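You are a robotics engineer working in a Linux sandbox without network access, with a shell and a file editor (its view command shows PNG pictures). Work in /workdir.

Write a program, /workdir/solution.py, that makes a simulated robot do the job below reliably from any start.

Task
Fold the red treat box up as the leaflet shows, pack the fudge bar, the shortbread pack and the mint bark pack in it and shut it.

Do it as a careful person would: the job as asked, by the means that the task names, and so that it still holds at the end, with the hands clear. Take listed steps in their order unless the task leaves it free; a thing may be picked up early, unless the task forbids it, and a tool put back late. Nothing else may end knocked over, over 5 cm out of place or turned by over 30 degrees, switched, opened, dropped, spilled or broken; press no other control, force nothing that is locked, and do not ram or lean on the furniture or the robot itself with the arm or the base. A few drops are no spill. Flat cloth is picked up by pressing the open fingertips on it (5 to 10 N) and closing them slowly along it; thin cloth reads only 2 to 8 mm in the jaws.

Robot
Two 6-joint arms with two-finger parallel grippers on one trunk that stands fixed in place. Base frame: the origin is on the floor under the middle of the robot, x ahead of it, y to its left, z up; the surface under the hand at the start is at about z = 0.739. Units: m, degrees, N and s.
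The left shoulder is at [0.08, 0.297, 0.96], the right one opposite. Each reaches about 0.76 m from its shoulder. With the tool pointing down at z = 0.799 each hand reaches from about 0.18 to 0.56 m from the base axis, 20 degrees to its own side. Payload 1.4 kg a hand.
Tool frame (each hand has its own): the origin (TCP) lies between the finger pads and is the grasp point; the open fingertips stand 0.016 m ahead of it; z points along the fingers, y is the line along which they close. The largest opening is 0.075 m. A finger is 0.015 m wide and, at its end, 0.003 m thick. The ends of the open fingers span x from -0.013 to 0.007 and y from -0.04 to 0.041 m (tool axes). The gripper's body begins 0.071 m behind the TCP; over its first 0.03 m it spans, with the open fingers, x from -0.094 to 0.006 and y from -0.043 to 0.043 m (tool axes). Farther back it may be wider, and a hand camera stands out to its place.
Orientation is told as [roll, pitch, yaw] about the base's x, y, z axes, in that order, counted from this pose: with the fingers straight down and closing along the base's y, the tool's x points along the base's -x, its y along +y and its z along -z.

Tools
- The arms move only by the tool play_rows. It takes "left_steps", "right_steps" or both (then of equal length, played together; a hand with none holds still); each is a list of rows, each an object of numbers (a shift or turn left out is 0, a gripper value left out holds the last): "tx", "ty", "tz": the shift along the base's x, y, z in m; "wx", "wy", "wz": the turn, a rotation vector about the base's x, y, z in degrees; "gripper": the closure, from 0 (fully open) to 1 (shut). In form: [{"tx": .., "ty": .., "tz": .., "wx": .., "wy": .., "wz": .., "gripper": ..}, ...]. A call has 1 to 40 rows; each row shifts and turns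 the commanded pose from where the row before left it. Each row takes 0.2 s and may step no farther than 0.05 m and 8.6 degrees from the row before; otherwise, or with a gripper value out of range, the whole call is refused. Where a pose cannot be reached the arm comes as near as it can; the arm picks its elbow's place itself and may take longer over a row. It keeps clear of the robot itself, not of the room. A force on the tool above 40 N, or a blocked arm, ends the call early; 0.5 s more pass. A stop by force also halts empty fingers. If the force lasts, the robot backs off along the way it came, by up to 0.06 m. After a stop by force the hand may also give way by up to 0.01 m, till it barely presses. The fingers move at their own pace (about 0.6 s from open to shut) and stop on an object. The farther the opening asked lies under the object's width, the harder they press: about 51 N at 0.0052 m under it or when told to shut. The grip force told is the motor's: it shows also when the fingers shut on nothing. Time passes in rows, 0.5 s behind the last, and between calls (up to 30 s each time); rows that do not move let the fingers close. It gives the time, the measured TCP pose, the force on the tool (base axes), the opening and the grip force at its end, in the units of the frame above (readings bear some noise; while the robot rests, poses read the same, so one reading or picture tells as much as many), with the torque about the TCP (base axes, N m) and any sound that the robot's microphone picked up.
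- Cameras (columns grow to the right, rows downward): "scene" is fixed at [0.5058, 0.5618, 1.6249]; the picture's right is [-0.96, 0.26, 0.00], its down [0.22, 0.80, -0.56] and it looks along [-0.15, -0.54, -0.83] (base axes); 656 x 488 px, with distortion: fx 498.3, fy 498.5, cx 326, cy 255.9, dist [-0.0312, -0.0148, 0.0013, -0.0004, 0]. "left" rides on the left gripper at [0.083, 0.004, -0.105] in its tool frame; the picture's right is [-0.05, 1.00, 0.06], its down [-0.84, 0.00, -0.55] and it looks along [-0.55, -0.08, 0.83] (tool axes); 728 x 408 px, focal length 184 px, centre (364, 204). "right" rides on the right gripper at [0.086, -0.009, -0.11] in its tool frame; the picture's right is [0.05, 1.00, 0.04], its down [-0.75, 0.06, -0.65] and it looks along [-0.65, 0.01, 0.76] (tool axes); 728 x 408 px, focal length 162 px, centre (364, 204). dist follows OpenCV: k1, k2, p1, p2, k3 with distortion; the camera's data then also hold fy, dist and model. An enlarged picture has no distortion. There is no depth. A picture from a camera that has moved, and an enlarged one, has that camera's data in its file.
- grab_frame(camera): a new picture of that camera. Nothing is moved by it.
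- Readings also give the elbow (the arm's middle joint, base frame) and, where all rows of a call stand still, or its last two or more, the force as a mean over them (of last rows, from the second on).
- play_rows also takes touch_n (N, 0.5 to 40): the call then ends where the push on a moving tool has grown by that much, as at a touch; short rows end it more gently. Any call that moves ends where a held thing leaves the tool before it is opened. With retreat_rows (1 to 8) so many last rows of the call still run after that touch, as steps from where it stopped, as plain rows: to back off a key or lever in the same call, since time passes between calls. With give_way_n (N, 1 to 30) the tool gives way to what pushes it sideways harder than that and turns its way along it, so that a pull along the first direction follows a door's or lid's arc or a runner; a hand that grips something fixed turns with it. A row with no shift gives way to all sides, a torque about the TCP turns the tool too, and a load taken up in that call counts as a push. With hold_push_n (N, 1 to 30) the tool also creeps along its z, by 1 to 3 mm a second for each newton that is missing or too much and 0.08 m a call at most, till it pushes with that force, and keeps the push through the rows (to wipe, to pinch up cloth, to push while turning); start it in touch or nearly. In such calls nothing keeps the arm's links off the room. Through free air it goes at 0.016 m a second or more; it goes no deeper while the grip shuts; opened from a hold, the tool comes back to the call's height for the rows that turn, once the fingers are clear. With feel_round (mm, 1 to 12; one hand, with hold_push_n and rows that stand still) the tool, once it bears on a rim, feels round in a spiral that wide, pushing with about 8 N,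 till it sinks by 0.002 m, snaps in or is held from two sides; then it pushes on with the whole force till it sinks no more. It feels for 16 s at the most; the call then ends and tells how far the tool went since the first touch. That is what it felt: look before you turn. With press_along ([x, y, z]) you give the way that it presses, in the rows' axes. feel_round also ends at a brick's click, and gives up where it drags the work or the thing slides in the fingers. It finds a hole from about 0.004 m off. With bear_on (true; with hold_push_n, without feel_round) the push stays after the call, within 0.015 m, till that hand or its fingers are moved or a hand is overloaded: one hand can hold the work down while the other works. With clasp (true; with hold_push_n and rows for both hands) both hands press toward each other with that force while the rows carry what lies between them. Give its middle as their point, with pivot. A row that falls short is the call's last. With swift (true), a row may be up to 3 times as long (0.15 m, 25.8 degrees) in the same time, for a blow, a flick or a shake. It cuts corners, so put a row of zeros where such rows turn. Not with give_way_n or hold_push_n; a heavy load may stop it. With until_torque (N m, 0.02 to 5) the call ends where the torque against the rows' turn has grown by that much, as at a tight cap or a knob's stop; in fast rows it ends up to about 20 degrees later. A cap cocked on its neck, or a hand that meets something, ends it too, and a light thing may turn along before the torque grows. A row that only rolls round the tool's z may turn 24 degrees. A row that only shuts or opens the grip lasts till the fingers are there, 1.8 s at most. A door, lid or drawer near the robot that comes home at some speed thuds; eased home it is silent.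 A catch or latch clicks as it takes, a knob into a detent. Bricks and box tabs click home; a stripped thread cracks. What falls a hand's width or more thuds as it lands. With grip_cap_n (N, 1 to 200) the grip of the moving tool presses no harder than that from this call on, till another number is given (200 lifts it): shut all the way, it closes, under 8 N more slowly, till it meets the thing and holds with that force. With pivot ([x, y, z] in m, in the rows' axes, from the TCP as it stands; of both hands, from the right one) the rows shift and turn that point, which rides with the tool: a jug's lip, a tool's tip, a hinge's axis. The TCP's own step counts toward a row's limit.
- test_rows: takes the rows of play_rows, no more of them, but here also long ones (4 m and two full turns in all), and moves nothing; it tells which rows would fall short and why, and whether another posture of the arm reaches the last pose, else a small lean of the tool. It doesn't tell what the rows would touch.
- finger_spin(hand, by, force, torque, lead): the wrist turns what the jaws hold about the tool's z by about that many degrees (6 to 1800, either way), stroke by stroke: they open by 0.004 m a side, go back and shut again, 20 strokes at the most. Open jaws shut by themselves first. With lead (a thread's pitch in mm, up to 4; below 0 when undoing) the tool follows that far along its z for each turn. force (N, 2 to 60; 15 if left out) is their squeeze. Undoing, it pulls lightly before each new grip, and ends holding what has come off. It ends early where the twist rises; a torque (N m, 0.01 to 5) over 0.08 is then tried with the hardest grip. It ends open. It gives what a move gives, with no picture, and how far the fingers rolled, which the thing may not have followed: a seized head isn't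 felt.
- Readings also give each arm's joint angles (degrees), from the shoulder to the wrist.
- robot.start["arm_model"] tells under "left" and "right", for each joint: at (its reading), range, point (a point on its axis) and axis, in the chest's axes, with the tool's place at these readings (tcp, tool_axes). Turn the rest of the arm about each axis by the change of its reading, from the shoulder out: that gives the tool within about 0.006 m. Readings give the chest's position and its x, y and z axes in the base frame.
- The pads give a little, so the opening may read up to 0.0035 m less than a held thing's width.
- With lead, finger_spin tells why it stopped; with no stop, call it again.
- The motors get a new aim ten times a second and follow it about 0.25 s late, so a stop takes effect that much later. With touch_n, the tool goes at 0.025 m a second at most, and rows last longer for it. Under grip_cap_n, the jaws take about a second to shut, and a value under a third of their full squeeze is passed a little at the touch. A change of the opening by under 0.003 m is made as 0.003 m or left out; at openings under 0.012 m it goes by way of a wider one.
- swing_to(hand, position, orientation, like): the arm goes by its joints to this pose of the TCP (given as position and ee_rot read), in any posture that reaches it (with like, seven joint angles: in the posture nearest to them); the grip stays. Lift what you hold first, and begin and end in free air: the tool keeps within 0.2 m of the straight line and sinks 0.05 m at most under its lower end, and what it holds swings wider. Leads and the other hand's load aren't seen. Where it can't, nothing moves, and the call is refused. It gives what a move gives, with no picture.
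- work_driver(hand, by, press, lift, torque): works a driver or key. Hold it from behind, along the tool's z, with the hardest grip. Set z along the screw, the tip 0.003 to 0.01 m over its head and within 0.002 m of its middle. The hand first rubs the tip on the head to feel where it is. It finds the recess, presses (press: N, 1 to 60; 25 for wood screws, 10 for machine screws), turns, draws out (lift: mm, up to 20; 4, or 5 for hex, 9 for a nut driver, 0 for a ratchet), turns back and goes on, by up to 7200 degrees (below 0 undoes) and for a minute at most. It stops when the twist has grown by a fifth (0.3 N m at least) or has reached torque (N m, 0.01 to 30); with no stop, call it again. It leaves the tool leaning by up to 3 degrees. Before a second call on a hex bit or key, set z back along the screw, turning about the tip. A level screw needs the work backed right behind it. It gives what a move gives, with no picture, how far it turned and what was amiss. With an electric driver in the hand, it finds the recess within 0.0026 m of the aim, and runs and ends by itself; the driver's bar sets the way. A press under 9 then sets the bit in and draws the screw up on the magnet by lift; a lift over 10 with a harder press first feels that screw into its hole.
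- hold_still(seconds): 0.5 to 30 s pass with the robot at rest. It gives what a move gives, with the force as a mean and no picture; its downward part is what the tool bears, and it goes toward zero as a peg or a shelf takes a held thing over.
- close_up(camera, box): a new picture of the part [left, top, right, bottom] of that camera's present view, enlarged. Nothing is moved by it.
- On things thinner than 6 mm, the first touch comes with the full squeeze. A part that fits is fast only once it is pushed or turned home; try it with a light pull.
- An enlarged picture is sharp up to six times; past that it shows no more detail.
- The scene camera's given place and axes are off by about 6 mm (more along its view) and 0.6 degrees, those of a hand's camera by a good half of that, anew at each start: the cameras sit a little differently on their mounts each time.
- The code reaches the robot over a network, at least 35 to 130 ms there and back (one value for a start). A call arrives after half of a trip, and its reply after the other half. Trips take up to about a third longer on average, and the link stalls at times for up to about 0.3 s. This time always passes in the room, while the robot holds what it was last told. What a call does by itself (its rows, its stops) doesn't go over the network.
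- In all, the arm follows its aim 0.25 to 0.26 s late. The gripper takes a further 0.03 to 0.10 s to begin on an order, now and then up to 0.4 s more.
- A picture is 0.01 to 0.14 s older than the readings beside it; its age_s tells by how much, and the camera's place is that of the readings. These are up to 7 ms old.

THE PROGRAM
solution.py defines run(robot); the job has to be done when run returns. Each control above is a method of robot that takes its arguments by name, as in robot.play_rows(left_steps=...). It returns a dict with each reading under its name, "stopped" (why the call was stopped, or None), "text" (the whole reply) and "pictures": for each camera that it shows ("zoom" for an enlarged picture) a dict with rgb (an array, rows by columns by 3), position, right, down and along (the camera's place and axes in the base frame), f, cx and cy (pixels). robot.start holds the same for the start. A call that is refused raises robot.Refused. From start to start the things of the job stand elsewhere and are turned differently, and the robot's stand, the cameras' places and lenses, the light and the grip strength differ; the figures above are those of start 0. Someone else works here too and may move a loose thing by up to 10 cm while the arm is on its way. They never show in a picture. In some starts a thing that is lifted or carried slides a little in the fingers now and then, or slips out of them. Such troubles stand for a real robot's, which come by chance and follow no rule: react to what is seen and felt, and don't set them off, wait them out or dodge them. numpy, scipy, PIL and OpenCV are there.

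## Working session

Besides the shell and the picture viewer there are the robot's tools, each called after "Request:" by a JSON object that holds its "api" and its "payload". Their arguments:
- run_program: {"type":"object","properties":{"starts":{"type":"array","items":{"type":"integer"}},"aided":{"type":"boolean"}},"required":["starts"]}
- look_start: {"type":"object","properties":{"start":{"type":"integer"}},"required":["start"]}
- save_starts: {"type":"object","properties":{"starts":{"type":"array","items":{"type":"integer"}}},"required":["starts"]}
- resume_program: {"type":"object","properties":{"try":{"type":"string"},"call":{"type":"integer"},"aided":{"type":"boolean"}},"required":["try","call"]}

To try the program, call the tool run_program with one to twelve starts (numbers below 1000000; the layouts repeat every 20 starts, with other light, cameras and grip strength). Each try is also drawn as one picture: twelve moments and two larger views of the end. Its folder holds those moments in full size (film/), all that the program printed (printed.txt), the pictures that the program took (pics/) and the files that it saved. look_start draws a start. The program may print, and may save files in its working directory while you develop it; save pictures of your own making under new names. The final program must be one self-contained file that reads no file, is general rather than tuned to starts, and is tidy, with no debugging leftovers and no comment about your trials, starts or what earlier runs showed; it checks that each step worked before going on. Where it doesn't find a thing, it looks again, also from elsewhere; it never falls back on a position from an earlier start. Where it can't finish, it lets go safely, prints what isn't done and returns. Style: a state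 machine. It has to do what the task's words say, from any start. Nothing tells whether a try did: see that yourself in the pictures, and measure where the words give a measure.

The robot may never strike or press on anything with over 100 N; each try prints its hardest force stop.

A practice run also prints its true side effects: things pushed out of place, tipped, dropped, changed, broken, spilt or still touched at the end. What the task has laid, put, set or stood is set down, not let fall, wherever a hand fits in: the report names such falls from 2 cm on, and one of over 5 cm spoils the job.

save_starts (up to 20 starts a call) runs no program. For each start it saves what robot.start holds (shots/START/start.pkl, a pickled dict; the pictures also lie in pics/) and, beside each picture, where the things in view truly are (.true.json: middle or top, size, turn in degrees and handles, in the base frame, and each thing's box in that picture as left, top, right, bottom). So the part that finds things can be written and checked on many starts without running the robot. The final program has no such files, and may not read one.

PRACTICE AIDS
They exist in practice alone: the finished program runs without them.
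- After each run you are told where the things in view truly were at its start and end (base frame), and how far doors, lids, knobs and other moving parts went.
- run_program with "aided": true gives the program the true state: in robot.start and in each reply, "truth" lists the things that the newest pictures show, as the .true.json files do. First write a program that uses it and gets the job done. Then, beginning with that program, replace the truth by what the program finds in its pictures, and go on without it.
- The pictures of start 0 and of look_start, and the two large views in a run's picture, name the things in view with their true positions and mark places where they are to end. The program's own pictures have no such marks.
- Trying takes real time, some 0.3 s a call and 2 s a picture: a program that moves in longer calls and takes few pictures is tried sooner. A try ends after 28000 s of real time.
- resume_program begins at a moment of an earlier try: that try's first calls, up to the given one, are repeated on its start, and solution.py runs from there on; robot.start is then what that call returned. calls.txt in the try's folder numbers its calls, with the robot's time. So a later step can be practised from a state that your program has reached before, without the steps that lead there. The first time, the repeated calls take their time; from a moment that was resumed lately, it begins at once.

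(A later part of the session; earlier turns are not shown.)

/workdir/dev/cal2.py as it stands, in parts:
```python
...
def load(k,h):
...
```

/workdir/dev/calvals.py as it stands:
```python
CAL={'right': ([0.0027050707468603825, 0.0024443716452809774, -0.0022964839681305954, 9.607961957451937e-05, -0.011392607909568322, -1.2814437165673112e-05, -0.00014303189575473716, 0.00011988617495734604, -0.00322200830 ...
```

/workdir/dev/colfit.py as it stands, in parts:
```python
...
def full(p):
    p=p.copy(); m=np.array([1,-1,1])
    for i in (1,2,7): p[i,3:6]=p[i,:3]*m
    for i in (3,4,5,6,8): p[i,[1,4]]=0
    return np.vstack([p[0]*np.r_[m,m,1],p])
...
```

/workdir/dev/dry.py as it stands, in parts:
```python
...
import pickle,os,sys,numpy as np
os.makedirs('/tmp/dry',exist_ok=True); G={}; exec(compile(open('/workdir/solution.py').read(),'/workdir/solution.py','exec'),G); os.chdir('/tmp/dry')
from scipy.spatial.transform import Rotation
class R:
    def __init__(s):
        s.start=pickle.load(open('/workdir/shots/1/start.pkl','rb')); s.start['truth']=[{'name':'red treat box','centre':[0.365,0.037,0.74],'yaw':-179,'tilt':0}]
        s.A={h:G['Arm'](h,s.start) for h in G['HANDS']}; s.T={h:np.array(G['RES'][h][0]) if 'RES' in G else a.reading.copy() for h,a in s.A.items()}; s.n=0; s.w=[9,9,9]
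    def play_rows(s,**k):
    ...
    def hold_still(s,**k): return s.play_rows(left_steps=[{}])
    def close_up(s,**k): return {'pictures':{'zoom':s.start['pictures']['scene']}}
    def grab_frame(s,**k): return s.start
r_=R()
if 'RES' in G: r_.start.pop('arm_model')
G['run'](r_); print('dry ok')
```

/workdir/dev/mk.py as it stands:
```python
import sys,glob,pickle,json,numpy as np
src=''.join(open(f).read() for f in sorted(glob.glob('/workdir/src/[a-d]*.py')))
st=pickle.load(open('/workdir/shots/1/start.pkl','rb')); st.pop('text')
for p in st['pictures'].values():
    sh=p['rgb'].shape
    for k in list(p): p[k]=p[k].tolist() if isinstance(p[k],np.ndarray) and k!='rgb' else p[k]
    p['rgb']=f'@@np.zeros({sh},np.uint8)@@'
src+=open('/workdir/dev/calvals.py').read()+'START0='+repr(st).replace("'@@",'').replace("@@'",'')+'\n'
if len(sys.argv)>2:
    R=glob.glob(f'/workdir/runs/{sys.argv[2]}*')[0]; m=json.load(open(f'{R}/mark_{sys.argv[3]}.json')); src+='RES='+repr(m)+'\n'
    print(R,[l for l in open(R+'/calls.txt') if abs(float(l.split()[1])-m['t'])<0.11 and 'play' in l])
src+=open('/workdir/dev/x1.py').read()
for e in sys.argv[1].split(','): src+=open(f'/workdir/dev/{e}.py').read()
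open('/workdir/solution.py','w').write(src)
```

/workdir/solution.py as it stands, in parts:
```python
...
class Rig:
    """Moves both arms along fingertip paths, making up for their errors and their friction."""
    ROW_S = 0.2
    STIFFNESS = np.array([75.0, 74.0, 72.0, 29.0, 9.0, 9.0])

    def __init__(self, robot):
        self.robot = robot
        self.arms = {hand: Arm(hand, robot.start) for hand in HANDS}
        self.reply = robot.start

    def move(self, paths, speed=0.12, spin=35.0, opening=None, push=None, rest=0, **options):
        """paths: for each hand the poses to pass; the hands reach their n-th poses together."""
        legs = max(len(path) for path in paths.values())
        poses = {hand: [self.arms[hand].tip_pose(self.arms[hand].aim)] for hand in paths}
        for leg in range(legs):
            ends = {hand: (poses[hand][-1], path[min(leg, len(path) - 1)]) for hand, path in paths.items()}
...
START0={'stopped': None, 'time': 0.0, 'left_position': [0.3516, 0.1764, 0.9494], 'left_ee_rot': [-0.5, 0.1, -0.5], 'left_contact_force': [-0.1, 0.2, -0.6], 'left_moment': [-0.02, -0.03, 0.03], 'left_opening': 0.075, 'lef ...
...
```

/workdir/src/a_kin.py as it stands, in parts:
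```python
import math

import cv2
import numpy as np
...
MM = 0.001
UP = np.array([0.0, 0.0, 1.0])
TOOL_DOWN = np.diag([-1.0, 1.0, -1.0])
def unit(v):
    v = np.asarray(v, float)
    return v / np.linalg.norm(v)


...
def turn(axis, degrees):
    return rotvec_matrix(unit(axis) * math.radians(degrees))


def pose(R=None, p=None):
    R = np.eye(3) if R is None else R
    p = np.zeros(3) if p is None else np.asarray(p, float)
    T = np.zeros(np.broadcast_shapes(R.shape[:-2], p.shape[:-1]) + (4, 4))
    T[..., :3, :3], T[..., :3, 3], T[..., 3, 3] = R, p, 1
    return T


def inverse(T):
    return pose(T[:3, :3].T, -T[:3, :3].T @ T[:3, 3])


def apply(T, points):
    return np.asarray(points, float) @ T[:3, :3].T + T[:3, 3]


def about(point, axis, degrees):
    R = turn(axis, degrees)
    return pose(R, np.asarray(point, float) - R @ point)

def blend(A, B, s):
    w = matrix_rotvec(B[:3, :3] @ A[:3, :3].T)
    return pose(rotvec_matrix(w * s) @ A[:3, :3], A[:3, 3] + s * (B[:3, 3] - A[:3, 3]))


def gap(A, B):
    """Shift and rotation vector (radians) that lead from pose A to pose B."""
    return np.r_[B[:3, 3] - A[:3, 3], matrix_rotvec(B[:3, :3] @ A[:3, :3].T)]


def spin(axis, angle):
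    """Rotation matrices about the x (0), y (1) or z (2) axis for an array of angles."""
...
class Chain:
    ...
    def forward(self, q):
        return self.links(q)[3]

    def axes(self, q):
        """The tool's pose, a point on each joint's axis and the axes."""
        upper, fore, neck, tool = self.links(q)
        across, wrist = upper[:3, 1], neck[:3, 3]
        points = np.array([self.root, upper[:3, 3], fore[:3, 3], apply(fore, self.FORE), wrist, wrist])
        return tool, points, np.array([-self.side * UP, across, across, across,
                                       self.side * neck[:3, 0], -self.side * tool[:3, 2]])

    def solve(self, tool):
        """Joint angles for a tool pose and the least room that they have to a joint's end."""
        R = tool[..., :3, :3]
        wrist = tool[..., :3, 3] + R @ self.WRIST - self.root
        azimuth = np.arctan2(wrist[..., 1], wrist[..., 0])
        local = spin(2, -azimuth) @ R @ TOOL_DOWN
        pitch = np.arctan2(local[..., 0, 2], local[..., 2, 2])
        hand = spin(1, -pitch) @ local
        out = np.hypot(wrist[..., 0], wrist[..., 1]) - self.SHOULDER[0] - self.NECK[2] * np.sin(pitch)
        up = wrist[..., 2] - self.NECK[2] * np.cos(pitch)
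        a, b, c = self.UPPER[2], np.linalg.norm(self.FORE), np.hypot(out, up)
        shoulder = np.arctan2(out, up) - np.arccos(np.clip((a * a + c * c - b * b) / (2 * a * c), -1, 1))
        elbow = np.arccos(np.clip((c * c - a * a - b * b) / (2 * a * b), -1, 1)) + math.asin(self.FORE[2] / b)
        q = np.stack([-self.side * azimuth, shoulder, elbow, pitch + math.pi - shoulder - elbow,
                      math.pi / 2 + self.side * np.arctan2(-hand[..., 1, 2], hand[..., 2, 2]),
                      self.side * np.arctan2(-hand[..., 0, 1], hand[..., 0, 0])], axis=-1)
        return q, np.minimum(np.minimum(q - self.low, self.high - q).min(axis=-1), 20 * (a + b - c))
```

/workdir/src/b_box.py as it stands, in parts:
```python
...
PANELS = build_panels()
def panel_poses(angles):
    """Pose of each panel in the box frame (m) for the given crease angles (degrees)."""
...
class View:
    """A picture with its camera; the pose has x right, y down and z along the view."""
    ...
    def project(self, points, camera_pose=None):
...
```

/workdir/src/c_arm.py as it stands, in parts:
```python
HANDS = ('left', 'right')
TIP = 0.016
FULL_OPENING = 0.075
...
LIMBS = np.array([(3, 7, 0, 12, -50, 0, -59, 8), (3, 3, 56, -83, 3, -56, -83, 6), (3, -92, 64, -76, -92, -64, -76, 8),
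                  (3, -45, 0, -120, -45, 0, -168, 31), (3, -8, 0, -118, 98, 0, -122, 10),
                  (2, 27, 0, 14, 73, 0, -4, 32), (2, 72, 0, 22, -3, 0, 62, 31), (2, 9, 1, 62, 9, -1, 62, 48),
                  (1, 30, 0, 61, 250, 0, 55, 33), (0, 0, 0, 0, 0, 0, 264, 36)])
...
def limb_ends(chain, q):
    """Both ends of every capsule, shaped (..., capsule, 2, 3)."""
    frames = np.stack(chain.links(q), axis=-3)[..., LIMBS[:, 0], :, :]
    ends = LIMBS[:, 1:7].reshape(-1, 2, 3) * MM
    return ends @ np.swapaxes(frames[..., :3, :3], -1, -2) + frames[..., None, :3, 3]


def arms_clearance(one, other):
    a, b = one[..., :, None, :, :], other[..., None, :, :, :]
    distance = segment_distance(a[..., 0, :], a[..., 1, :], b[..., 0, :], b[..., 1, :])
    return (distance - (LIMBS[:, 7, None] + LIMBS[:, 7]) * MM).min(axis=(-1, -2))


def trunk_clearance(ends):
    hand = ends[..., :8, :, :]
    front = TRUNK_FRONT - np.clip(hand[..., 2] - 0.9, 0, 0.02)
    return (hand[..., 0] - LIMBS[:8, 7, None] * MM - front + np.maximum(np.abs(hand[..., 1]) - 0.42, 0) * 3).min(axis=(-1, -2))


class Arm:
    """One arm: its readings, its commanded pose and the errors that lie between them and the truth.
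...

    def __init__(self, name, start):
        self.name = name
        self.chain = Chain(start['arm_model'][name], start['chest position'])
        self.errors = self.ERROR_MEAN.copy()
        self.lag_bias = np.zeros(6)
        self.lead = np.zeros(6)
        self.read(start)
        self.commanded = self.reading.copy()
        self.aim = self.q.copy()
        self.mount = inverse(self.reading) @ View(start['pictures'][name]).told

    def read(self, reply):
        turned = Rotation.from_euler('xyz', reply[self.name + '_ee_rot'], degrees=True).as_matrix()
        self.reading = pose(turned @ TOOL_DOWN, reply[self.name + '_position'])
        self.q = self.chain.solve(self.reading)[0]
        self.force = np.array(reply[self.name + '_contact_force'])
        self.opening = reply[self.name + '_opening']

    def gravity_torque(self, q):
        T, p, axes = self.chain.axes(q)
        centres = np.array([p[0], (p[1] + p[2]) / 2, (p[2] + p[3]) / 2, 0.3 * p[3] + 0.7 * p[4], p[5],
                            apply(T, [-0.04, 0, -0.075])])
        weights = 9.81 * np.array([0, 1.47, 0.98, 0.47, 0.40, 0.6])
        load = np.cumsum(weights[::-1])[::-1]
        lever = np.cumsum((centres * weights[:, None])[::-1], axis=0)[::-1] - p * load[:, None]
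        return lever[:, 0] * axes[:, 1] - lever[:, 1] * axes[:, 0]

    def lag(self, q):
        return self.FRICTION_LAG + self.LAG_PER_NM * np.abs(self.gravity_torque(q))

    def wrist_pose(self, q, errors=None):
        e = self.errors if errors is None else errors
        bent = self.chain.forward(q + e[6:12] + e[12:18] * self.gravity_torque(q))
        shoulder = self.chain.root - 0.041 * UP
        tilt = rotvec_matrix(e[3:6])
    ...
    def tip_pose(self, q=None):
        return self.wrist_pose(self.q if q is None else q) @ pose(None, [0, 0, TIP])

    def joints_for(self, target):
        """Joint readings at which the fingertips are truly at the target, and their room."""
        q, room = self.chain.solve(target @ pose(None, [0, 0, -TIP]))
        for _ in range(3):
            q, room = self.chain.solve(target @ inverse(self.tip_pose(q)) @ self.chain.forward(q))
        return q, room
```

```bash
cd /workdir && python3 - <<'E'
s=open('src/a_kin.py').read()
s=s.replace("import math\n","import math\nfrom typing import NamedTuple\n",1)
s=s.replace('''def inverse(T):
    return pose(T[:3, :3].T, -T[:3, :3].T @ T[:3, 3])
''','''def inverse(T):
    R = np.swapaxes(T[..., :3, :3], -1, -2)
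    return pose(R, -(R @ T[..., :3, 3:])[..., 0])
''')
s=s.replace('''def apply(T, points):
    return np.asarray(points, float) @ T[:3, :3].T + T[:3, 3]
''','''def apply(T, points):
    """A point, or rows of points, moved by a pose or by each of a stack of poses."""
    points = np.asarray(points, float)
    if points.ndim == 1:
        return T[..., :3, :3] @ points + T[..., :3, 3]
    return points @ np.swapaxes(T[..., :3, :3], -1, -2) + T[..., None, :3, 3]
''')
i=s.index('        across, wrist = upper');j=s.index('    def solve')
s=s[:i]+'''        across, wrist = upper[..., :3, 1], neck[..., :3, 3]
        points = self.root, upper[..., :3, 3], fore[..., :3, 3], apply(fore, self.FORE), wrist, wrist
        axes = -self.side * UP, across, across, across, self.side * neck[..., :3, 0], -self.side * tool[..., :3, 2]
        return tool, np.stack(np.broadcast_arrays(*points), -2), np.stack(np.broadcast_arrays(*axes), -2)

'''+s[j:]
open('src/a_kin.py','w').write(s)
s=open('src/c_arm.py').read()
i=s.index('    def gravity_torque');j=s.index('    def lag')
s=s[:i]+'''    def gravity_torque(self, q):
        tool, points, axes = self.chain.axes(q)
        centres = self.MASS_SHARES @ points
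        centres[..., 5, :] = apply(tool, [-0.04, 0, -0.075])
        outward = np.triu(np.ones((6, 6))) * self.WEIGHTS
        lever = outward @ centres - points * outward.sum(axis=1)[:, None]
        return lever[..., 0] * axes[..., 1] - lever[..., 1] * axes[..., 0]

    def strain(self, q, force, offset=0.0):
        """How far the joints must be sent beyond q to push with a force, at an offset across the jaws."""
        tool, points, axes = self.chain.axes(q)
        contact = apply(tool, [0, 0, TIP]) + tool[..., :3, 1] * np.asarray(offset)[..., None]
        levers = np.cross(axes, contact[..., None, :] - points)
        return (levers * np.asarray(force)[..., None, :]).sum(axis=-1) / self.STIFFNESS

'''+s[j:]
s=s.replace('''
    def __init__(self, name, start):''','''    STIFFNESS = np.array([75.0, 74.0, 72.0, 29.0, 9.0, 9.0])
    WEIGHTS = 9.81 * np.array([0, 1.47, 0.98, 0.47, 0.40, 0.6])
    MASS_SHARES = np.diag([1, 0.5, 0.5, 0.3, 0, 0]) + np.diag([0, 0.5, 0.5, 0.7, 1], 1)

    def __init__(self, name, start):''')
s=s.replace("        self.lag_bias = np.zeros(6)\n","        self.push = np.zeros(4)\n")
s=s.replace("        self.aim = self.q.copy()\n","        self.aim = self.q.copy()\n        self.jaws = self.opening\n")
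open('src/c_arm.py','w').write(s)
E
cat > src/d_rig.py <<'E'


class Trouble(Exception):
    """A step did not go as planned."""


class Stop(NamedTuple):
    """A point of a hand's path in the base frame; push is a force and its offset across the jaws."""
    pose: np.ndarray
    opening: float
    push: np.ndarray = np.zeros(4)
    speed: float = 0.08


class Rig:
    """Moves both arms along fingertip paths, making up for their errors and their friction."""
    ROW_S = 0.2
    TURN_RATE = math.radians(30)
    JAW_RATE = 0.06

    def __init__(self, robot):
        self.robot = robot
        self.arms = {hand: Arm(hand, robot.start) for hand in HANDS}
        self.reply = robot.start
        self.heard = ''

    def move(self, paths, rest=0, **options):
        """paths: for each hand the stops to pass; the hands reach their n-th stops together."""
        last = {hand: Stop(arm.tip_pose(arm.aim), arm.jaws, arm.push) for hand, arm in self.arms.items()}
        tracks = {hand: [] for hand in paths}
        for stops in zip(*paths.values()):
            seconds = 0.0
            for hand, stop in zip(paths, stops):
                way = gap(last[hand].pose, stop.pose)
                seconds = max(seconds, np.linalg.norm(way[:3]) / stop.speed, np.linalg.norm(way[3:]) / self.TURN_RATE,
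                              abs(stop.opening - last[hand].opening) / self.JAW_RATE,
                              np.linalg.norm(stop.push - last[hand].push) / 50)
            count = max(1, math.ceil(seconds / self.ROW_S - 0.05))
            for hand, stop in zip(paths, stops):
                A, last[hand] = last[hand], stop
                for s in np.arange(1, count + 1) / count:
                    q, room = self.arms[hand].joints_for(blend(A.pose, stop.pose, s))
                    if room < 0:
                        raise Trouble(f'the {hand} hand cannot reach {np.round(stop.pose[:3, 3], 3).tolist()}')
                    tracks[hand].append((q, A.opening + s * (stop.opening - A.opening), A.push + s * (stop.push - A.push)))
        self.play(tracks, rest, **options)

    def swing(self, hand, route, opening):
        """Through joint space by way of the given joint angles."""
        arm = self.arms[hand]
        track = []
        for a, b in zip([arm.aim] + list(route), route):
            pace = np.abs(b - a) / np.radians([30, 25, 25, 40, 45, 60])
            track += list(np.linspace(a, b, math.ceil(pace.max() / self.ROW_S) + 2)[1:])
        self.play({hand: [(q, opening, np.zeros(4)) for q in track]}, rest=1)

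    def play(self, tracks, rest=0, leads=None, **options):
        """tracks: for each hand and row the joint angles, the opening and the push."""
        steps = {hand: [] for hand in tracks}
        for hand, track in tracks.items():
            arm = self.arms[hand]
            for q, opening, push in track:
                arm.lead = arm.lag(q) * np.tanh((q - arm.aim) / math.radians(0.08)) if leads is None else leads[hand]
                sent = np.clip(q + arm.lead + arm.strain(q, push[:3], push[3]), arm.chain.low + 0.005, arm.chain.high - 0.005)
                before, arm.commanded = arm.commanded, arm.chain.forward(sent)
                arm.aim, arm.jaws, arm.push = q, opening, push
                steps[hand].append((gap(before, arm.commanded) * np.repeat([1, 180 / math.pi], 3), opening))
        rows = {hand: [] for hand in tracks}
        for together in zip(*steps.values()):
            parts = math.ceil(max(max(np.linalg.norm(s[:3]) / 0.049, np.linalg.norm(s[3:]) / 8.5, 1) for s, _ in together))
            for hand, (step, opening) in zip(steps, together):
                row = dict(zip(('tx', 'ty', 'tz', 'wx', 'wy', 'wz'), (step / parts).tolist()))
                rows[hand] += [dict(row, gripper=float(np.clip(1 - opening / FULL_OPENING, 0, 1)))] * parts
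        self.send({hand: rows[hand] + [{'tx': 0.0}] * rest for hand in rows}, **options)

    def send(self, rows, **options):
        for first in range(0, max(map(len, rows.values())), 40):
            self.reply = self.robot.play_rows(
                **{hand + '_steps': rows[hand][first:first + 40] for hand in rows}, **options)
            for arm in self.arms.values():
                arm.read(self.reply)
            extra = [l for l in self.reply['text'].split('\n') if not l.startswith(('left_', 'right_', 'time', 'chest', 'stops so')) and 'joints allow' not in l]  # DEV
            if extra: P('NOTE', self.reply['time'], extra)  # DEV
            if self.reply['stopped'] or 'out of reach' in self.reply['text']:
                for hand in rows:
                    arm = self.arms[hand]
                    arm.commanded, arm.aim, arm.push = arm.reading, arm.q, np.zeros(4)
                raise Trouble('a hand fell short of its path')

    def settle(self, hand, within=0.0015, tries=4):
        """Nudges the joints against their friction till the fingertips are where they were sent."""
        arm = self.arms[hand]
        for _ in range(tries):
            if np.linalg.norm(gap(arm.tip_pose(), arm.tip_pose(arm.aim))[:3]) < within:
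                break
            error = arm.aim - arm.q
            sign = np.sign(error) * (np.abs(error) > np.radians([0.07, 0.07, 0.07, 0.12, 0.15, 0.4]))
            lead = sign * np.maximum(sign * (arm.lead + error), 0.85 * arm.lag(arm.q))
            self.play({hand: [(arm.aim, arm.jaws, arm.push)]}, rest=1, leads={hand: lead})
E
cat > src/e_plan.py <<'E'


def build_hand():
    """The hand as spheres in the fingertip frame (mm): centre, radius and which jaw moves it."""
    spheres = []
    for height, count in ((1, 2), (10, 2), (20, 3), (32, 4), (45, 4), (58, 4), (74, 5)):
        radius = np.interp(height, [0, 27, 66], [1.2, 3, 11.5])
        heel = np.interp(height, [0, 50, 72], [-5, -50, -92])
        for x in np.linspace(7 - radius, heel + radius, count):
            spheres += [(x, jaw * radius, -height, radius, jaw) for jaw in (-1, 1)]
    spheres += [(x, y, -102, 17, 0) for x in (-8, -44, -80) for y in (-42, -14, 14, 42)]
    spheres += [(-44, 0, -145, 32, 0), (20, 0, -135, 10, 0), (55, 0, -135, 10, 0), (92, 0, -132, 18, 0)]
    return np.array(spheres)


HAND_SPHERES = build_hand()


class Block(NamedTuple):
    """A cuboid that the arms keep clear of."""
    pose: np.ndarray
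    half: np.ndarray


def panel_blocks(box, angles, leave_out=()):
    blocks = []
    for name, T in panel_poses(angles).items():
        if name not in leave_out:
            low, high = np.min(PANELS[name][3], axis=0), np.max(PANELS[name][3], axis=0)
            blocks.append(Block(box @ T @ pose(None, np.r_[low + high, 0] * MM / 2), np.r_[high - low, 3] * MM / 2))
    return blocks


def arm_spheres(arm, q, opening, bare=0.0):
    """Centres and radii of spheres that cover hand, wrist and forearm, but for `bare` mm of the fingers."""
    hand = HAND_SPHERES[-HAND_SPHERES[:, 2] >= bare]
    local = hand[:, :3] * MM + np.outer(hand[:, 4], [0, opening / 2, 0])
    tip = arm.tip_pose(q)
    ends = limb_ends(arm.chain, q)
    limbs = np.concatenate([ends[..., 5:7, 0, :], ends[..., 3:9, 1, :][..., [0, 2, 4], :],
                            np.linspace(ends[..., 8, 0, :], ends[..., 8, 1, :], 5, axis=-2)], axis=-2)
    true_from_read = tip @ pose(None, [0, 0, -TIP]) @ inverse(arm.chain.forward(q))
    return (np.concatenate([apply(tip, local), apply(true_from_read, limbs)], axis=-2),
            np.r_[hand[:, 3] * MM, np.full(limbs.shape[-2], 0.038)])


def block_clearance(centres, radii, blocks):
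    least = np.full(centres.shape[:-2], 1.0)
    for block in blocks:
        beyond = np.abs((centres - block.pose[:3, 3]) @ block.pose[:3, :3]) - block.half
        distance = np.sqrt((np.maximum(beyond, 0) ** 2).sum(axis=-1))
        least = np.minimum(least, (distance - radii).min(axis=-1))
    return least


def attitudes(tilts, yaw_step=15, headings=12):
    """Attitudes of the hand: leaning by the given angles to all sides, and turned about its own axis."""
    result = []
    for tilt in tilts:
        for heading in np.arange(headings if tilt else 1) * 2 * math.pi / headings:
            lean = turn([math.cos(heading), math.sin(heading), 0], tilt)
            result += list(lean @ spin(2, np.radians(np.arange(0, 360, yaw_step))) @ TOOL_DOWN)
    return np.array(result)


class Key(NamedTuple):
    """A moment of a stroke, in the box frame and in mm.

    at: where the fingertip is; that is the middle between the two, unless `other` gives the direction
    from the working finger to the other one. turned: the hand's turn from its chosen attitude.
    angles: the creases that differ at this moment from what they are before the stroke."""
    at: tuple
    opening: float = 0.0
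    force: tuple = (0, 0, 0)
    turned: np.ndarray = np.eye(3)
    other: tuple = (0, 0, 0)
    angles: dict = {}
    speed: float = 0.06

    def stop(self, box, attitude):
        R = self.turned @ attitude
        offset = -np.sign(R[..., 1] @ self.other) * self.opening * MM / 2
        place = np.asarray(self.at) * MM - R[..., 1] * offset[..., None]
        force = np.broadcast_to(box[:3, :3] @ self.force, offset.shape + (3,))
        return Stop(box @ pose(R, place), self.opening * MM, np.concatenate([force, offset[..., None]], -1), self.speed)


class Role(NamedTuple):
    """One way for a hand to do its part: its keys, the attitudes to choose from and what each costs."""
    keys: list
    attitudes: np.ndarray
    cost: np.ndarray = 0.0
    touches: tuple = ()
    bare: float = 15.0


class Part(NamedTuple):
    """A role as given to a hand."""
    hand: str
    attitude: np.ndarray
    role: Role
    merit: float
    limbs: np.ndarray


def shortfall(margin, enough):
    """Cost of a margin: none where it is enough, and growing steeply as it goes to zero."""
    return np.where(margin > 0, 10 * np.maximum(1 - margin / enough, 0) ** 2, np.inf)


class Planner:
    """Chooses hands and attitudes for strokes, and finds free ways between them."""

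    def __init__(self, arms, world):
        self.arms, self.world = arms, world
        self.random = np.random.default_rng(0)

    def parts(self, hand, role, states, keep=40):
        """The best attitudes for a role; states are the crease angles to keep clear of at each key."""
        arm, world = self.arms[hand], self.world
        R, cost = role.attitudes, np.broadcast_to(role.cost, len(role.attitudes))
        margins, limbs = np.ones((len(R), 4)), np.zeros((len(R), 0, len(LIMBS), 2, 3))
        for key, key_states in zip(role.keys, states):
            stop = key.stop(world.box, R)
            q, room = arm.joints_for(stop.pose)
            both = np.stack([q, q + arm.strain(q, stop.push[:, :3], stop.push[:, 3])], axis=1)
            room = np.minimum(room, np.minimum(both - arm.chain.low, arm.chain.high - both).min(axis=(1, 2)))
            ends = limb_ends(arm.chain, both)
            margins[:, :2] = np.minimum(margins[:, :2], np.c_[room - 0.035, trunk_clearance(ends).min(axis=1) - 0.004])
            fit = (margins > 0).all(axis=1)
            R, cost, q, margins = R[fit], cost[fit], q[fit], margins[fit]
            limbs = np.concatenate([limbs, ends], axis=1)[fit]
            if not fit.any():
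                return []
            spheres = arm_spheres(arm, q, stop.opening, role.bare)
            upper = arm_spheres(arm, q, stop.opening, 50)
            for angles in key_states:
                angles = {**world.angles, **angles}
                card = np.minimum(block_clearance(*spheres, panel_blocks(world.box, angles, role.touches) + [world.table]),
                                  block_clearance(*upper, panel_blocks(world.box, angles, set(PANELS) - set(role.touches))))
                margins[:, 2] = np.minimum(margins[:, 2], card - 0.002)
            things = block_clearance(*arm_spheres(arm, q, stop.opening), world.obstacles())
            margins[:, 3] = np.minimum(margins[:, 3], things - 0.003)
        cost = cost + shortfall(margins, np.array([0.15, 0.02, 0.010, 0.02])).sum(axis=1)
        order = [i for i in np.argsort(cost) if np.isfinite(cost[i])]
        order = order[:keep // 2] + order[keep // 2:4 * keep:7]
        return [Part(hand, R[i], role, -cost[i], limbs[i]) for i in order]

    def solo(self, roles, hands=HANDS):
        parts = [part for hand in hands for role in roles
                 for part in self.parts(hand, role, [[key.angles] for key in role.keys], keep=2)]
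        if not parts:
            raise Trouble('no hand can do this from where it stands')
        return max(parts, key=lambda part: part.merit)

    def duet(self, works, holds):
        """A part for one hand that works and one for the other, which holds at its last key meanwhile."""
        best, pair = -np.inf, None
        states = [key.angles for key in works[0].keys]
        states = [s for i, s in enumerate(states) if s not in states[:i]]
        for worker, holder in (HANDS, HANDS[::-1]):
            working = [part for role in works for part in self.parts(worker, role, [[key.angles] for key in role.keys])]
            holding = [part for role in holds if working
                       for part in self.parts(holder, role, [[{}]] * (len(role.keys) - 1) + [states])]
            if not holding:
                continue
            merits = np.array([part.merit for part in holding])
            held = np.array([part.limbs[-2:] for part in holding])
            for work in sorted(working, key=lambda part: -part.merit):
                hopeful = np.flatnonzero(work.merit + merits > best)
                if not len(hopeful):
                    break
                moving = work.limbs.reshape(-1, 2, *work.limbs.shape[1:])
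                apart = np.ones(len(hopeful))
                for limbs in moving[::-1]:
                    apart = np.minimum(apart, arms_clearance(held[hopeful], limbs).min(axis=1))
                    hopeful, apart = hopeful[apart > 0.012], apart[apart > 0.012]
                merit = work.merit + merits[hopeful] - shortfall(apart - 0.012, 0.03)
                if len(merit) and merit.max() > best:
                    best, pair = merit.max(), (work, holding[hopeful[merit.argmax()]])
        if pair is None:
            raise Trouble('the hands cannot both reach their places')
        return pair

    def clearance(self, hand, q, opening, load=0.0):
        """How far joint angles keep an arm, and a ball of radius `load` at its fingertips, from all else."""
        arm, other = self.arms[hand], self.arms[HANDS[hand == 'left']]
        ends = limb_ends(arm.chain, q)
        centres, radii = arm_spheres(arm, q, opening)
        radii = np.r_[max(radii[0], load), radii[1:]]
        blocks = panel_blocks(self.world.box, self.world.angles) + [self.world.table] + self.world.obstacles()
        margins = [block_clearance(centres, radii, blocks), trunk_clearance(ends) + 0.008]
        for held in (other.aim, other.chain.solve(other.commanded)[0]):
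            margins.append(arms_clearance(ends, limb_ends(other.chain, held)) - 0.004)
        return np.min(margins, axis=0)

    def route(self, hand, goal, opening, load=0.0):
        """Joint angles to pass on a free way to the goal."""
        arm = self.arms[hand]
        ends = np.array([arm.aim, goal])
        wanted = min(0.02, self.clearance(hand, ends, opening, load).min() - 0.003)
        routes = ends[None]
        for spread in (0.15, 0.3, 0.5, 0.7, 0.7, 0.7):
            routes = routes[np.argsort(np.abs(np.diff(routes, axis=1)).sum(axis=(1, 2)))]
            for samples in (3, 24):
                ways = np.linspace(routes[:, :-1], routes[:, 1:], samples, axis=2)
                routes = routes[self.clearance(hand, ways, opening, load).min(axis=(1, 2)) >= wanted][:12]
            if len(routes):
                return routes[0, 1:]
            shares = np.sort(self.random.uniform(0, 1, (150, 2, 1)), axis=1)
            noise = self.random.normal(0, spread, (150, 1, 6)) + self.random.normal(0, spread / 2, (150, 2, 6))
            vias = ends[0] + shares * (goal - ends[0]) + noise - spread * np.array([0, 0.5, 0.5, 0, 0, 0])
            vias = np.clip(vias, arm.chain.low + [0.1, 0.1, 0.6, 0.1, 0.35, 0.1], arm.chain.high - [0.1, 0.1, 0.1, 0.1, 0.35, 0.1])
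            routes = np.concatenate([np.tile(ends[:1], (150, 1, 1)), vias, np.tile(ends[1:], (150, 1, 1))], axis=1)
        raise Trouble(f'the {hand} hand has no free way')
E
cat > dev/x1.py <<'E'

import pickle, json, collections, time
np.set_printoptions(precision=1, suppress=True, linewidth=200)
OUT=open('out.txt','w')
def P(*a): print(' '.join(' '.join(str(x).split()) for x in a),file=OUT,flush=True)
def I(v): return '('+' '.join('%d'%round(k) for k in v)+')'
TN={'front wall':'front','wall top':'top','inner wall':'inner','back wall':'back','lid':'lid','lid flap':'flap'}
for a_,s_ in (('right','+'),('left','-')):
    TN.update({a_+' side':'side'+s_,a_+' front ear':'front ear'+s_,a_+' back ear':'back ear'+s_,a_+' lid wing':'wing'+s_})
def tool(z,x=None,y=None):
    z=unit(z)
    if x is None: x=np.cross(y,z)
    x=unit(np.asarray(x,float)-z*(z@x)); return np.c_[x,np.cross(z,x),z]
def mm(*a): return np.array(a,float)*MM
class X:
    def __init__(s,robot):
        st=robot.start; s.robot=robot; s.angles=collections.defaultdict(float); s.box=None; s.tilt=0; s.packs={}; s.shown={}; s.keep={}
        if 'RES' in globals():
            robot.start=START0; s.rig=Rig(robot); robot.start=st
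            s.rig.reply=r=robot.hold_still(seconds=0.5); D=pickle.loads(RES); s.angles.update(D['angles']); s.box=D['box']; s.keep=D['keep']; s.packs=D['packs']
            for h,a in s.rig.arms.items(): a.read(r); a.commanded,a.aim,a.jaws,a.push=D[h]
        else: s.rig=Rig(robot)
        for h in HANDS: s.rig.arms[h].errors=np.array(CAL[h][0])
        s.sc=View(START0['pictures']['scene']); s.take(st); s.n=0; s.arms=s.rig.arms
        s.table=Block(pose(None,[0.5,0,0.7385-0.1]),np.array([1,1,0.1])); s.planner=Planner(s.arms,s)
    def obstacles(s): return [Block(pose(turn(UP,2),[0.72,0.13,0.87]),mm(70,190,140))]
    def take(s,r):
        T={t['name']:t for t in r.get('truth',[])}; s.seen=[]
        for n,t in T.items():
            if n[14:] in TN: s.angles[TN[n[14:]]]=t['now']; s.seen.append(TN[n[14:]])
            if n in('fudge bar','shortbread pack','mint bark pack'): s.packs[n]=pose(turn(UP,t['yaw']),t['centre'])
        if 'red treat box' in T:
            t=T['red treat box']; s.box=pose(turn(UP,t['yaw']),t['centre']); s.tilt=t['tilt']
            K={'front wall':(0,-91.6),'back wall':(0,91.6),'left side':(-86.5,0),'right side':(86.5,0)}
            if abs(s.angles['back'])<2: K['lid']=(0,140.7)
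            if abs(s.angles['back'])<2 and abs(s.angles['lid'])<2: K.update({'lid flap':(0,313.8),'left lid wing':(-82.1,227.6),'right lid wing':(82.1,227.6)})
            K={k:v for k,v in K.items() if 'red treat box '+k in T}
            if len(K)>=2:
                A=np.array([(0,0)]+list(K.values()))*MM; Bq=np.array([t['centre'][:2]]+[T['red treat box '+k]['pivot'][:2] for k in K])
                a0=A-A.mean(0);b0=Bq-Bq.mean(0); R=turn(UP,np.degrees(np.arctan2((a0[:,0]*b0[:,1]-a0[:,1]*b0[:,0]).sum(),(a0*b0).sum())))
                s.box=pose(R,np.r_[Bq.mean(0)-R[:2,:2]@A.mean(0),0.74])
            s.box[2,3]=0.74
    def say(s,tag,hands=(),full=False):
        s.take(s.rig.reply); B=s.box
        o=[f"{tag}"]
        for h in hands:
            a=s.rig.arms[h]; o+=[h[0].upper()+I(apply(inverse(B),a.tip_pose()[:3,3])*1000),'e'+I(B[:3,:3].T@gap(a.tip_pose(a.aim),a.tip_pose())[:3]*1000),'F'+I(B[:3,:3].T@a.force)]+['o%.1f/%.0fN'%(a.opening*1000,s.rig.reply[h+'_gripper_force'])]*(0.001<a.opening<0.073)
        o+=['box'+I(np.r_[B[:2,3]*1000,np.degrees(np.arctan2(B[1,0],B[0,0]))])]+[f'tilt{s.tilt}']*(s.tilt!=0)
        for k,v in s.angles.items():
            if abs(v-s.shown.get(k,0))>1.4 or (full and abs(v)>1): o.append(f"{k}={v:.0f}"+('' if k in s.seen else '?')); s.shown[k]=v
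        P(*o)
    def travel(s,h,T,opening):
        q,room=s.arms[h].joints_for(T)
        if room<0: raise Trouble('no IK %s'%np.degrees(q))
        s.rig.swing(h,s.planner.route(h,q,opening),opening)
    def park(s,h): s.travel(h,pose(turn([0,1,0],-20)@TOOL_DOWN,[0.33,0.36*(1 if h=='left' else -1),0.95]),s.arms[h].jaws)
    def reach(s,part,key=None):
        st=(key or part.role.keys[0]).stop(s.box,part.attitude); s.travel(part.hand,st.pose,st.opening)
    def do(s,part,*keys,tag=None,settle=0,box=None,**kw):
        s.rig.move({part.hand:[k.stop(s.box if box is None else box,part.attitude) for k in keys]},**kw)
        if settle: s.rig.settle(part.hand,tries=settle)
        if DRY: s.angles.update(keys[-1].angles)
        if tag is not None: s.say(tag,[part.hand])
    def duet(s,w,h):
        t=time.time(); r=s.planner.duet(w,h)
        P('plan %.1fs'%(time.time()-t),*[f'{p.hand} at{I(p.role.keys[-1].at)} z{I(p.attitude[:,2]*100)} x{I(p.attitude[:,0]*100)} {p.merit:.1f};' for p in r]); return r
    def snap(s,name,cam='scene',p=(0,0,20),size=0.3):
        if cam=='scene':
            Pw=apply(s.box,mm(*p)); c=s.sc.project(Pw); h=size*s.sc.focal[0]/np.linalg.norm(Pw-s.sc.pose[:3,3])/2
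            r=s.robot.close_up(camera='scene',box=[float(x) for x in (max(0,c[0]-h*1.34),max(0,c[1]-h),min(656,c[0]+h*1.34),min(488,c[1]+h))]); pic=r['pictures']['zoom']
        else: r=s.robot.grab_frame(camera=cam); pic=r['pictures'][cam]
        s.take(r); s.n+=1
        cv2.imwrite(f's{s.n:02d}_{name}.png',pic['rgb'][...,::-1])
        pickle.dump((cam,pic,s.box,dict(s.angles),s.seen,{h:(a.q,a.opening) for h,a in s.rig.arms.items()}),open(f's{s.n:02d}_{name}.pkl','wb'))
    def mark(s,name):
        pickle.dump({'t':s.rig.reply['time'],'angles':dict(s.angles),'box':s.box,'keep':s.keep,'packs':s.packs,**{h:(a.commanded,a.aim,a.jaws,a.push) for h,a in s.rig.arms.items()}},open(f'mark_{name}.pkl','wb'))
DRY=False
E
python3 - <<'E'
s=open('/workdir/dev/mk.py').read()
s=s.replace("[a-d]*","[a-f]*").replace("m=json.load(open(f'{R}/mark_{sys.argv[3]}.json')); src+='RES='+repr(m)+'\\n'","b=open(f'{R}/mark_{sys.argv[3]}.pkl','rb').read(); m=pickle.loads(b); src+='RES='+repr(b)+'\\n'")
open('/workdir/dev/mk.py','w').write(s)
s=open('/workdir/dev/dry.py').read()
s=s.replace("np.array(G['RES'][h][0])","pickle.loads(G['RES'])[h][0]").replace("G={}; exec","os.chdir('/tmp/dry'); G={'__name__':'__main__'}; exec").replace("r_=R()","r_=R(); G['DRY']=True").replace("r_.start.pop('arm_model')","r_.start['truth']=[]")
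s=s.replace("G['run'](r_); print('dry ok')","try: G['run'](r_); print('dry ok')\nfinally: print(*[l for l in open('/tmp/dry/out.txt') if l.startswith('plan')],sep='',end='')")
open('/workdir/dev/dry.py','w').write(s)
E
cat > dev/p1.py <<'E'

def crease(u,v,out): return pose(turn(UP,out),[u,v,0])
def cs(a): return math.cos(math.radians(a)),math.sin(math.radians(a))
HOLD=attitudes((0,15,30,42))
def holds(points,force=24):
    return [Role([Key((u,v,75)),Key((u,v,10)),Key((u,v,2),force=(0,0,-force),speed=0.02)],HOLD,c+3*(1+HOLD[:,2,2])) for u,v,c in points]
def hold(x,part):
    k=part.role.keys; x.reach(part); x.do(part,k[1],k[2]._replace(force=(0,0,-3)),k[2],tag='hold')
def unhold(x,part):
    k=part.role.keys; x.do(part,k[2]._replace(force=(0,0,0)),k[1],k[0])
def flat_fold(x,name,C,L,hp,top=160):
    Rc=C[:3,:3]; inward=-Rc[:,0]
    def key(xx,z,f=(0,0),tilt=0,th=0,speed=0.03,w=75):
        return Key(apply(C,[xx,0,z]),w,Rc@[f[0],0,f[1]],turn(-Rc[:,1],tilt),inward,{name:th},speed)
    down=[key(L+7,70,tilt=-4),key(L+7,8,tilt=-4,speed=0.08),key(L+7,-1.5,(0,-3),-4,speed=0.02),key(L,-1.5,(-3,-3),-4,speed=0.015),key(L,-1.5,(-11,-3),-4)]
    scoop=[key(L*cs(a)[0]+1.5*cs(a)[1],L*cs(a)[1]-1.5*cs(a)[0],(-11*cs(a)[0],-11*cs(a)[1]+1),a*0.6-4,a) for a in (10,22,35)]
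    again=[key(L+4,26,(0,0),17,14),key(L+8,1,(0,0),-2,14)]
    sweep=[key(L*cs(a)[0],max(L*cs(a)[1]-14,1),(-5*cs(a)[0]-2,-3*cs(a)[1]),t,a) for a,t in ((14,-2),(30,0),(50,3),(70,5))]
    sweep+=[key(36*cs(a)[0]+1.5*cs(a)[1],36*cs(a)[1]-1.5*cs(a)[0],(-4*cs(a)[1],4*cs(a)[0]),t,a) for a,t in ((90,5),(110,5),(130,5),(145,3),(top,0))]
    back=[key(30*cs(140)[0],38,th=110),key(14,42,th=85,speed=0.05),key(14,75,th=85,speed=0.08)]
    R=np.array([turn(Rc[:,0],l)@tool([0,0,-1],y=sg*inward) for sg in (1,-1) for l in (0,-8,8,-16,16)])
    work,hd=x.duet([Role([down[0],down[-1],scoop[-1],sweep[3],sweep[5],sweep[-1],back[-1]],R,np.tile([0,1,1,3,3],2),(name,))],holds(hp))
    hold(x,hd); x.reach(work); x.do(work,down[1],settle=2); x.do(work,*down[2:],tag='edge')
    for k in scoop: x.do(work,k,tag=f'scoop{k.angles[name]}')
    x.do(work,*again,tag='again')
    for i in (0,2,4,6): x.do(work,*sweep[i:i+2],tag=f'sweep{sweep[i+1].angles[name]}')
    x.do(work,sweep[-1],tag='top'); x.snap(name,work.hand)
    x.do(work,sweep[-1]._replace(force=(0,0,-12)),tag='top12N')
    x.do(work,*back,tag='free'); x.park(work.hand); unhold(x,hd); x.park(hd.hand)
E
cat > dev/e10.py <<'E'

def run(robot):
    x=X(robot); x.say('start')
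    for h in HANDS: x.park(h)
    flat_fold(x,'side-',crease(-86.5,-35,180),49,[(u,v,0) for u in (0,50) for v in (40,70)])
    x.mark('far')
    flat_fold(x,'side+',crease(86.5,-35,0),49,[(u,v,0) for u in (0,-40) for v in (40,70)])
    x.snap('end'); x.mark('near')
E
python3 dev/mk.py p1,e10; python3 dev/dry.py 2>&1 | tail -8
```

```text
    work,hd=x.duet([Role([down[0],down[-1],scoop[-1],sweep[3],sweep[5],sweep[-1],back[-1]],R,np.tile([0,1,1,3,3],2),(name,))],holds(hp))
            ~~~~~~^^^^^^^^^^^^^^^^^^^^^^^^^^^^^^^^^^^^^^^^^^^^^^^^^^^^^^^^^^^^^^^^^^^^^^^^^^^^^^^^^^^^^^^^^^^^^^^^^^^^^^^^^^^^^^^^^^^^^^
  File "/workdir/solution.py", line 740, in duet
    t=time.time(); r=s.planner.duet(w,h)
                     ~~~~~~~~~~~~~~^^^^^
  File "/workdir/solution.py", line 639, in duet
    raise Trouble('the hands cannot both reach their places')
Trouble: the hands cannot both reach their places
```

```bash
cd /workdir; ls; ls src dev; wc -l src/*.py dev/*.py
```

```text
dev
out.txt
pics
runs
shots
solution.py
src
start0
dev:
L.py
a.png
b.png
body.pkl
cal1.pkl
cal1.py
cal11.pkl
cal12.pkl
cal18.pkl
cal2.py
cal3.py
cal4.py
calvals.py
colfit.py
dry.py
e1.py
e10.py
e11.py
e2.py
e3.py
e4.py
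e5.py
e6.py
e7.py
e8.py
e9.py
fr.py
fr2.py
geo.py
m0.png
m1.png
mk.py
mont.py
old_arm.py
old_kin.py
outline.py
p1.py
plot.py
poses.pkl
rect.py
show.sh
t.py
x0.py
x1.py

src:
a_kin.py
b_box.py
c_arm.py
d_rig.py
e_plan.py
  129 src/a_kin.py
  112 src/b_box.py
  117 src/c_arm.py
   99 src/d_rig.py
  215 src/e_plan.py
    8 dev/L.py
   54 dev/cal1.py
   42 dev/cal2.py
   25 dev/cal3.py
   25 dev/cal4.py
    2 dev/calvals.py
   51 dev/colfit.py
   27 dev/dry.py
   20 dev/e1.py
    8 dev/e10.py
   25 dev/e11.py
   26 dev/e2.py
   18 dev/e3.py
   20 dev/e4.py
   20 dev/e5.py
   23 dev/e6.py
   23 dev/e7.py
   27 dev/e8.py
   21 dev/e9.py
   19 dev/fr.py
   20 dev/fr2.py
   33 dev/geo.py
   14 dev/mk.py
   15 dev/mont.py
   70 dev/old_arm.py
  102 dev/old_kin.py
   24 dev/outline.py
   29 dev/p1.py
   14 dev/plot.py
   25 dev/rect.py
   16 dev/t.py
   47 dev/x0.py
   77 dev/x1.py
 1642 total
```

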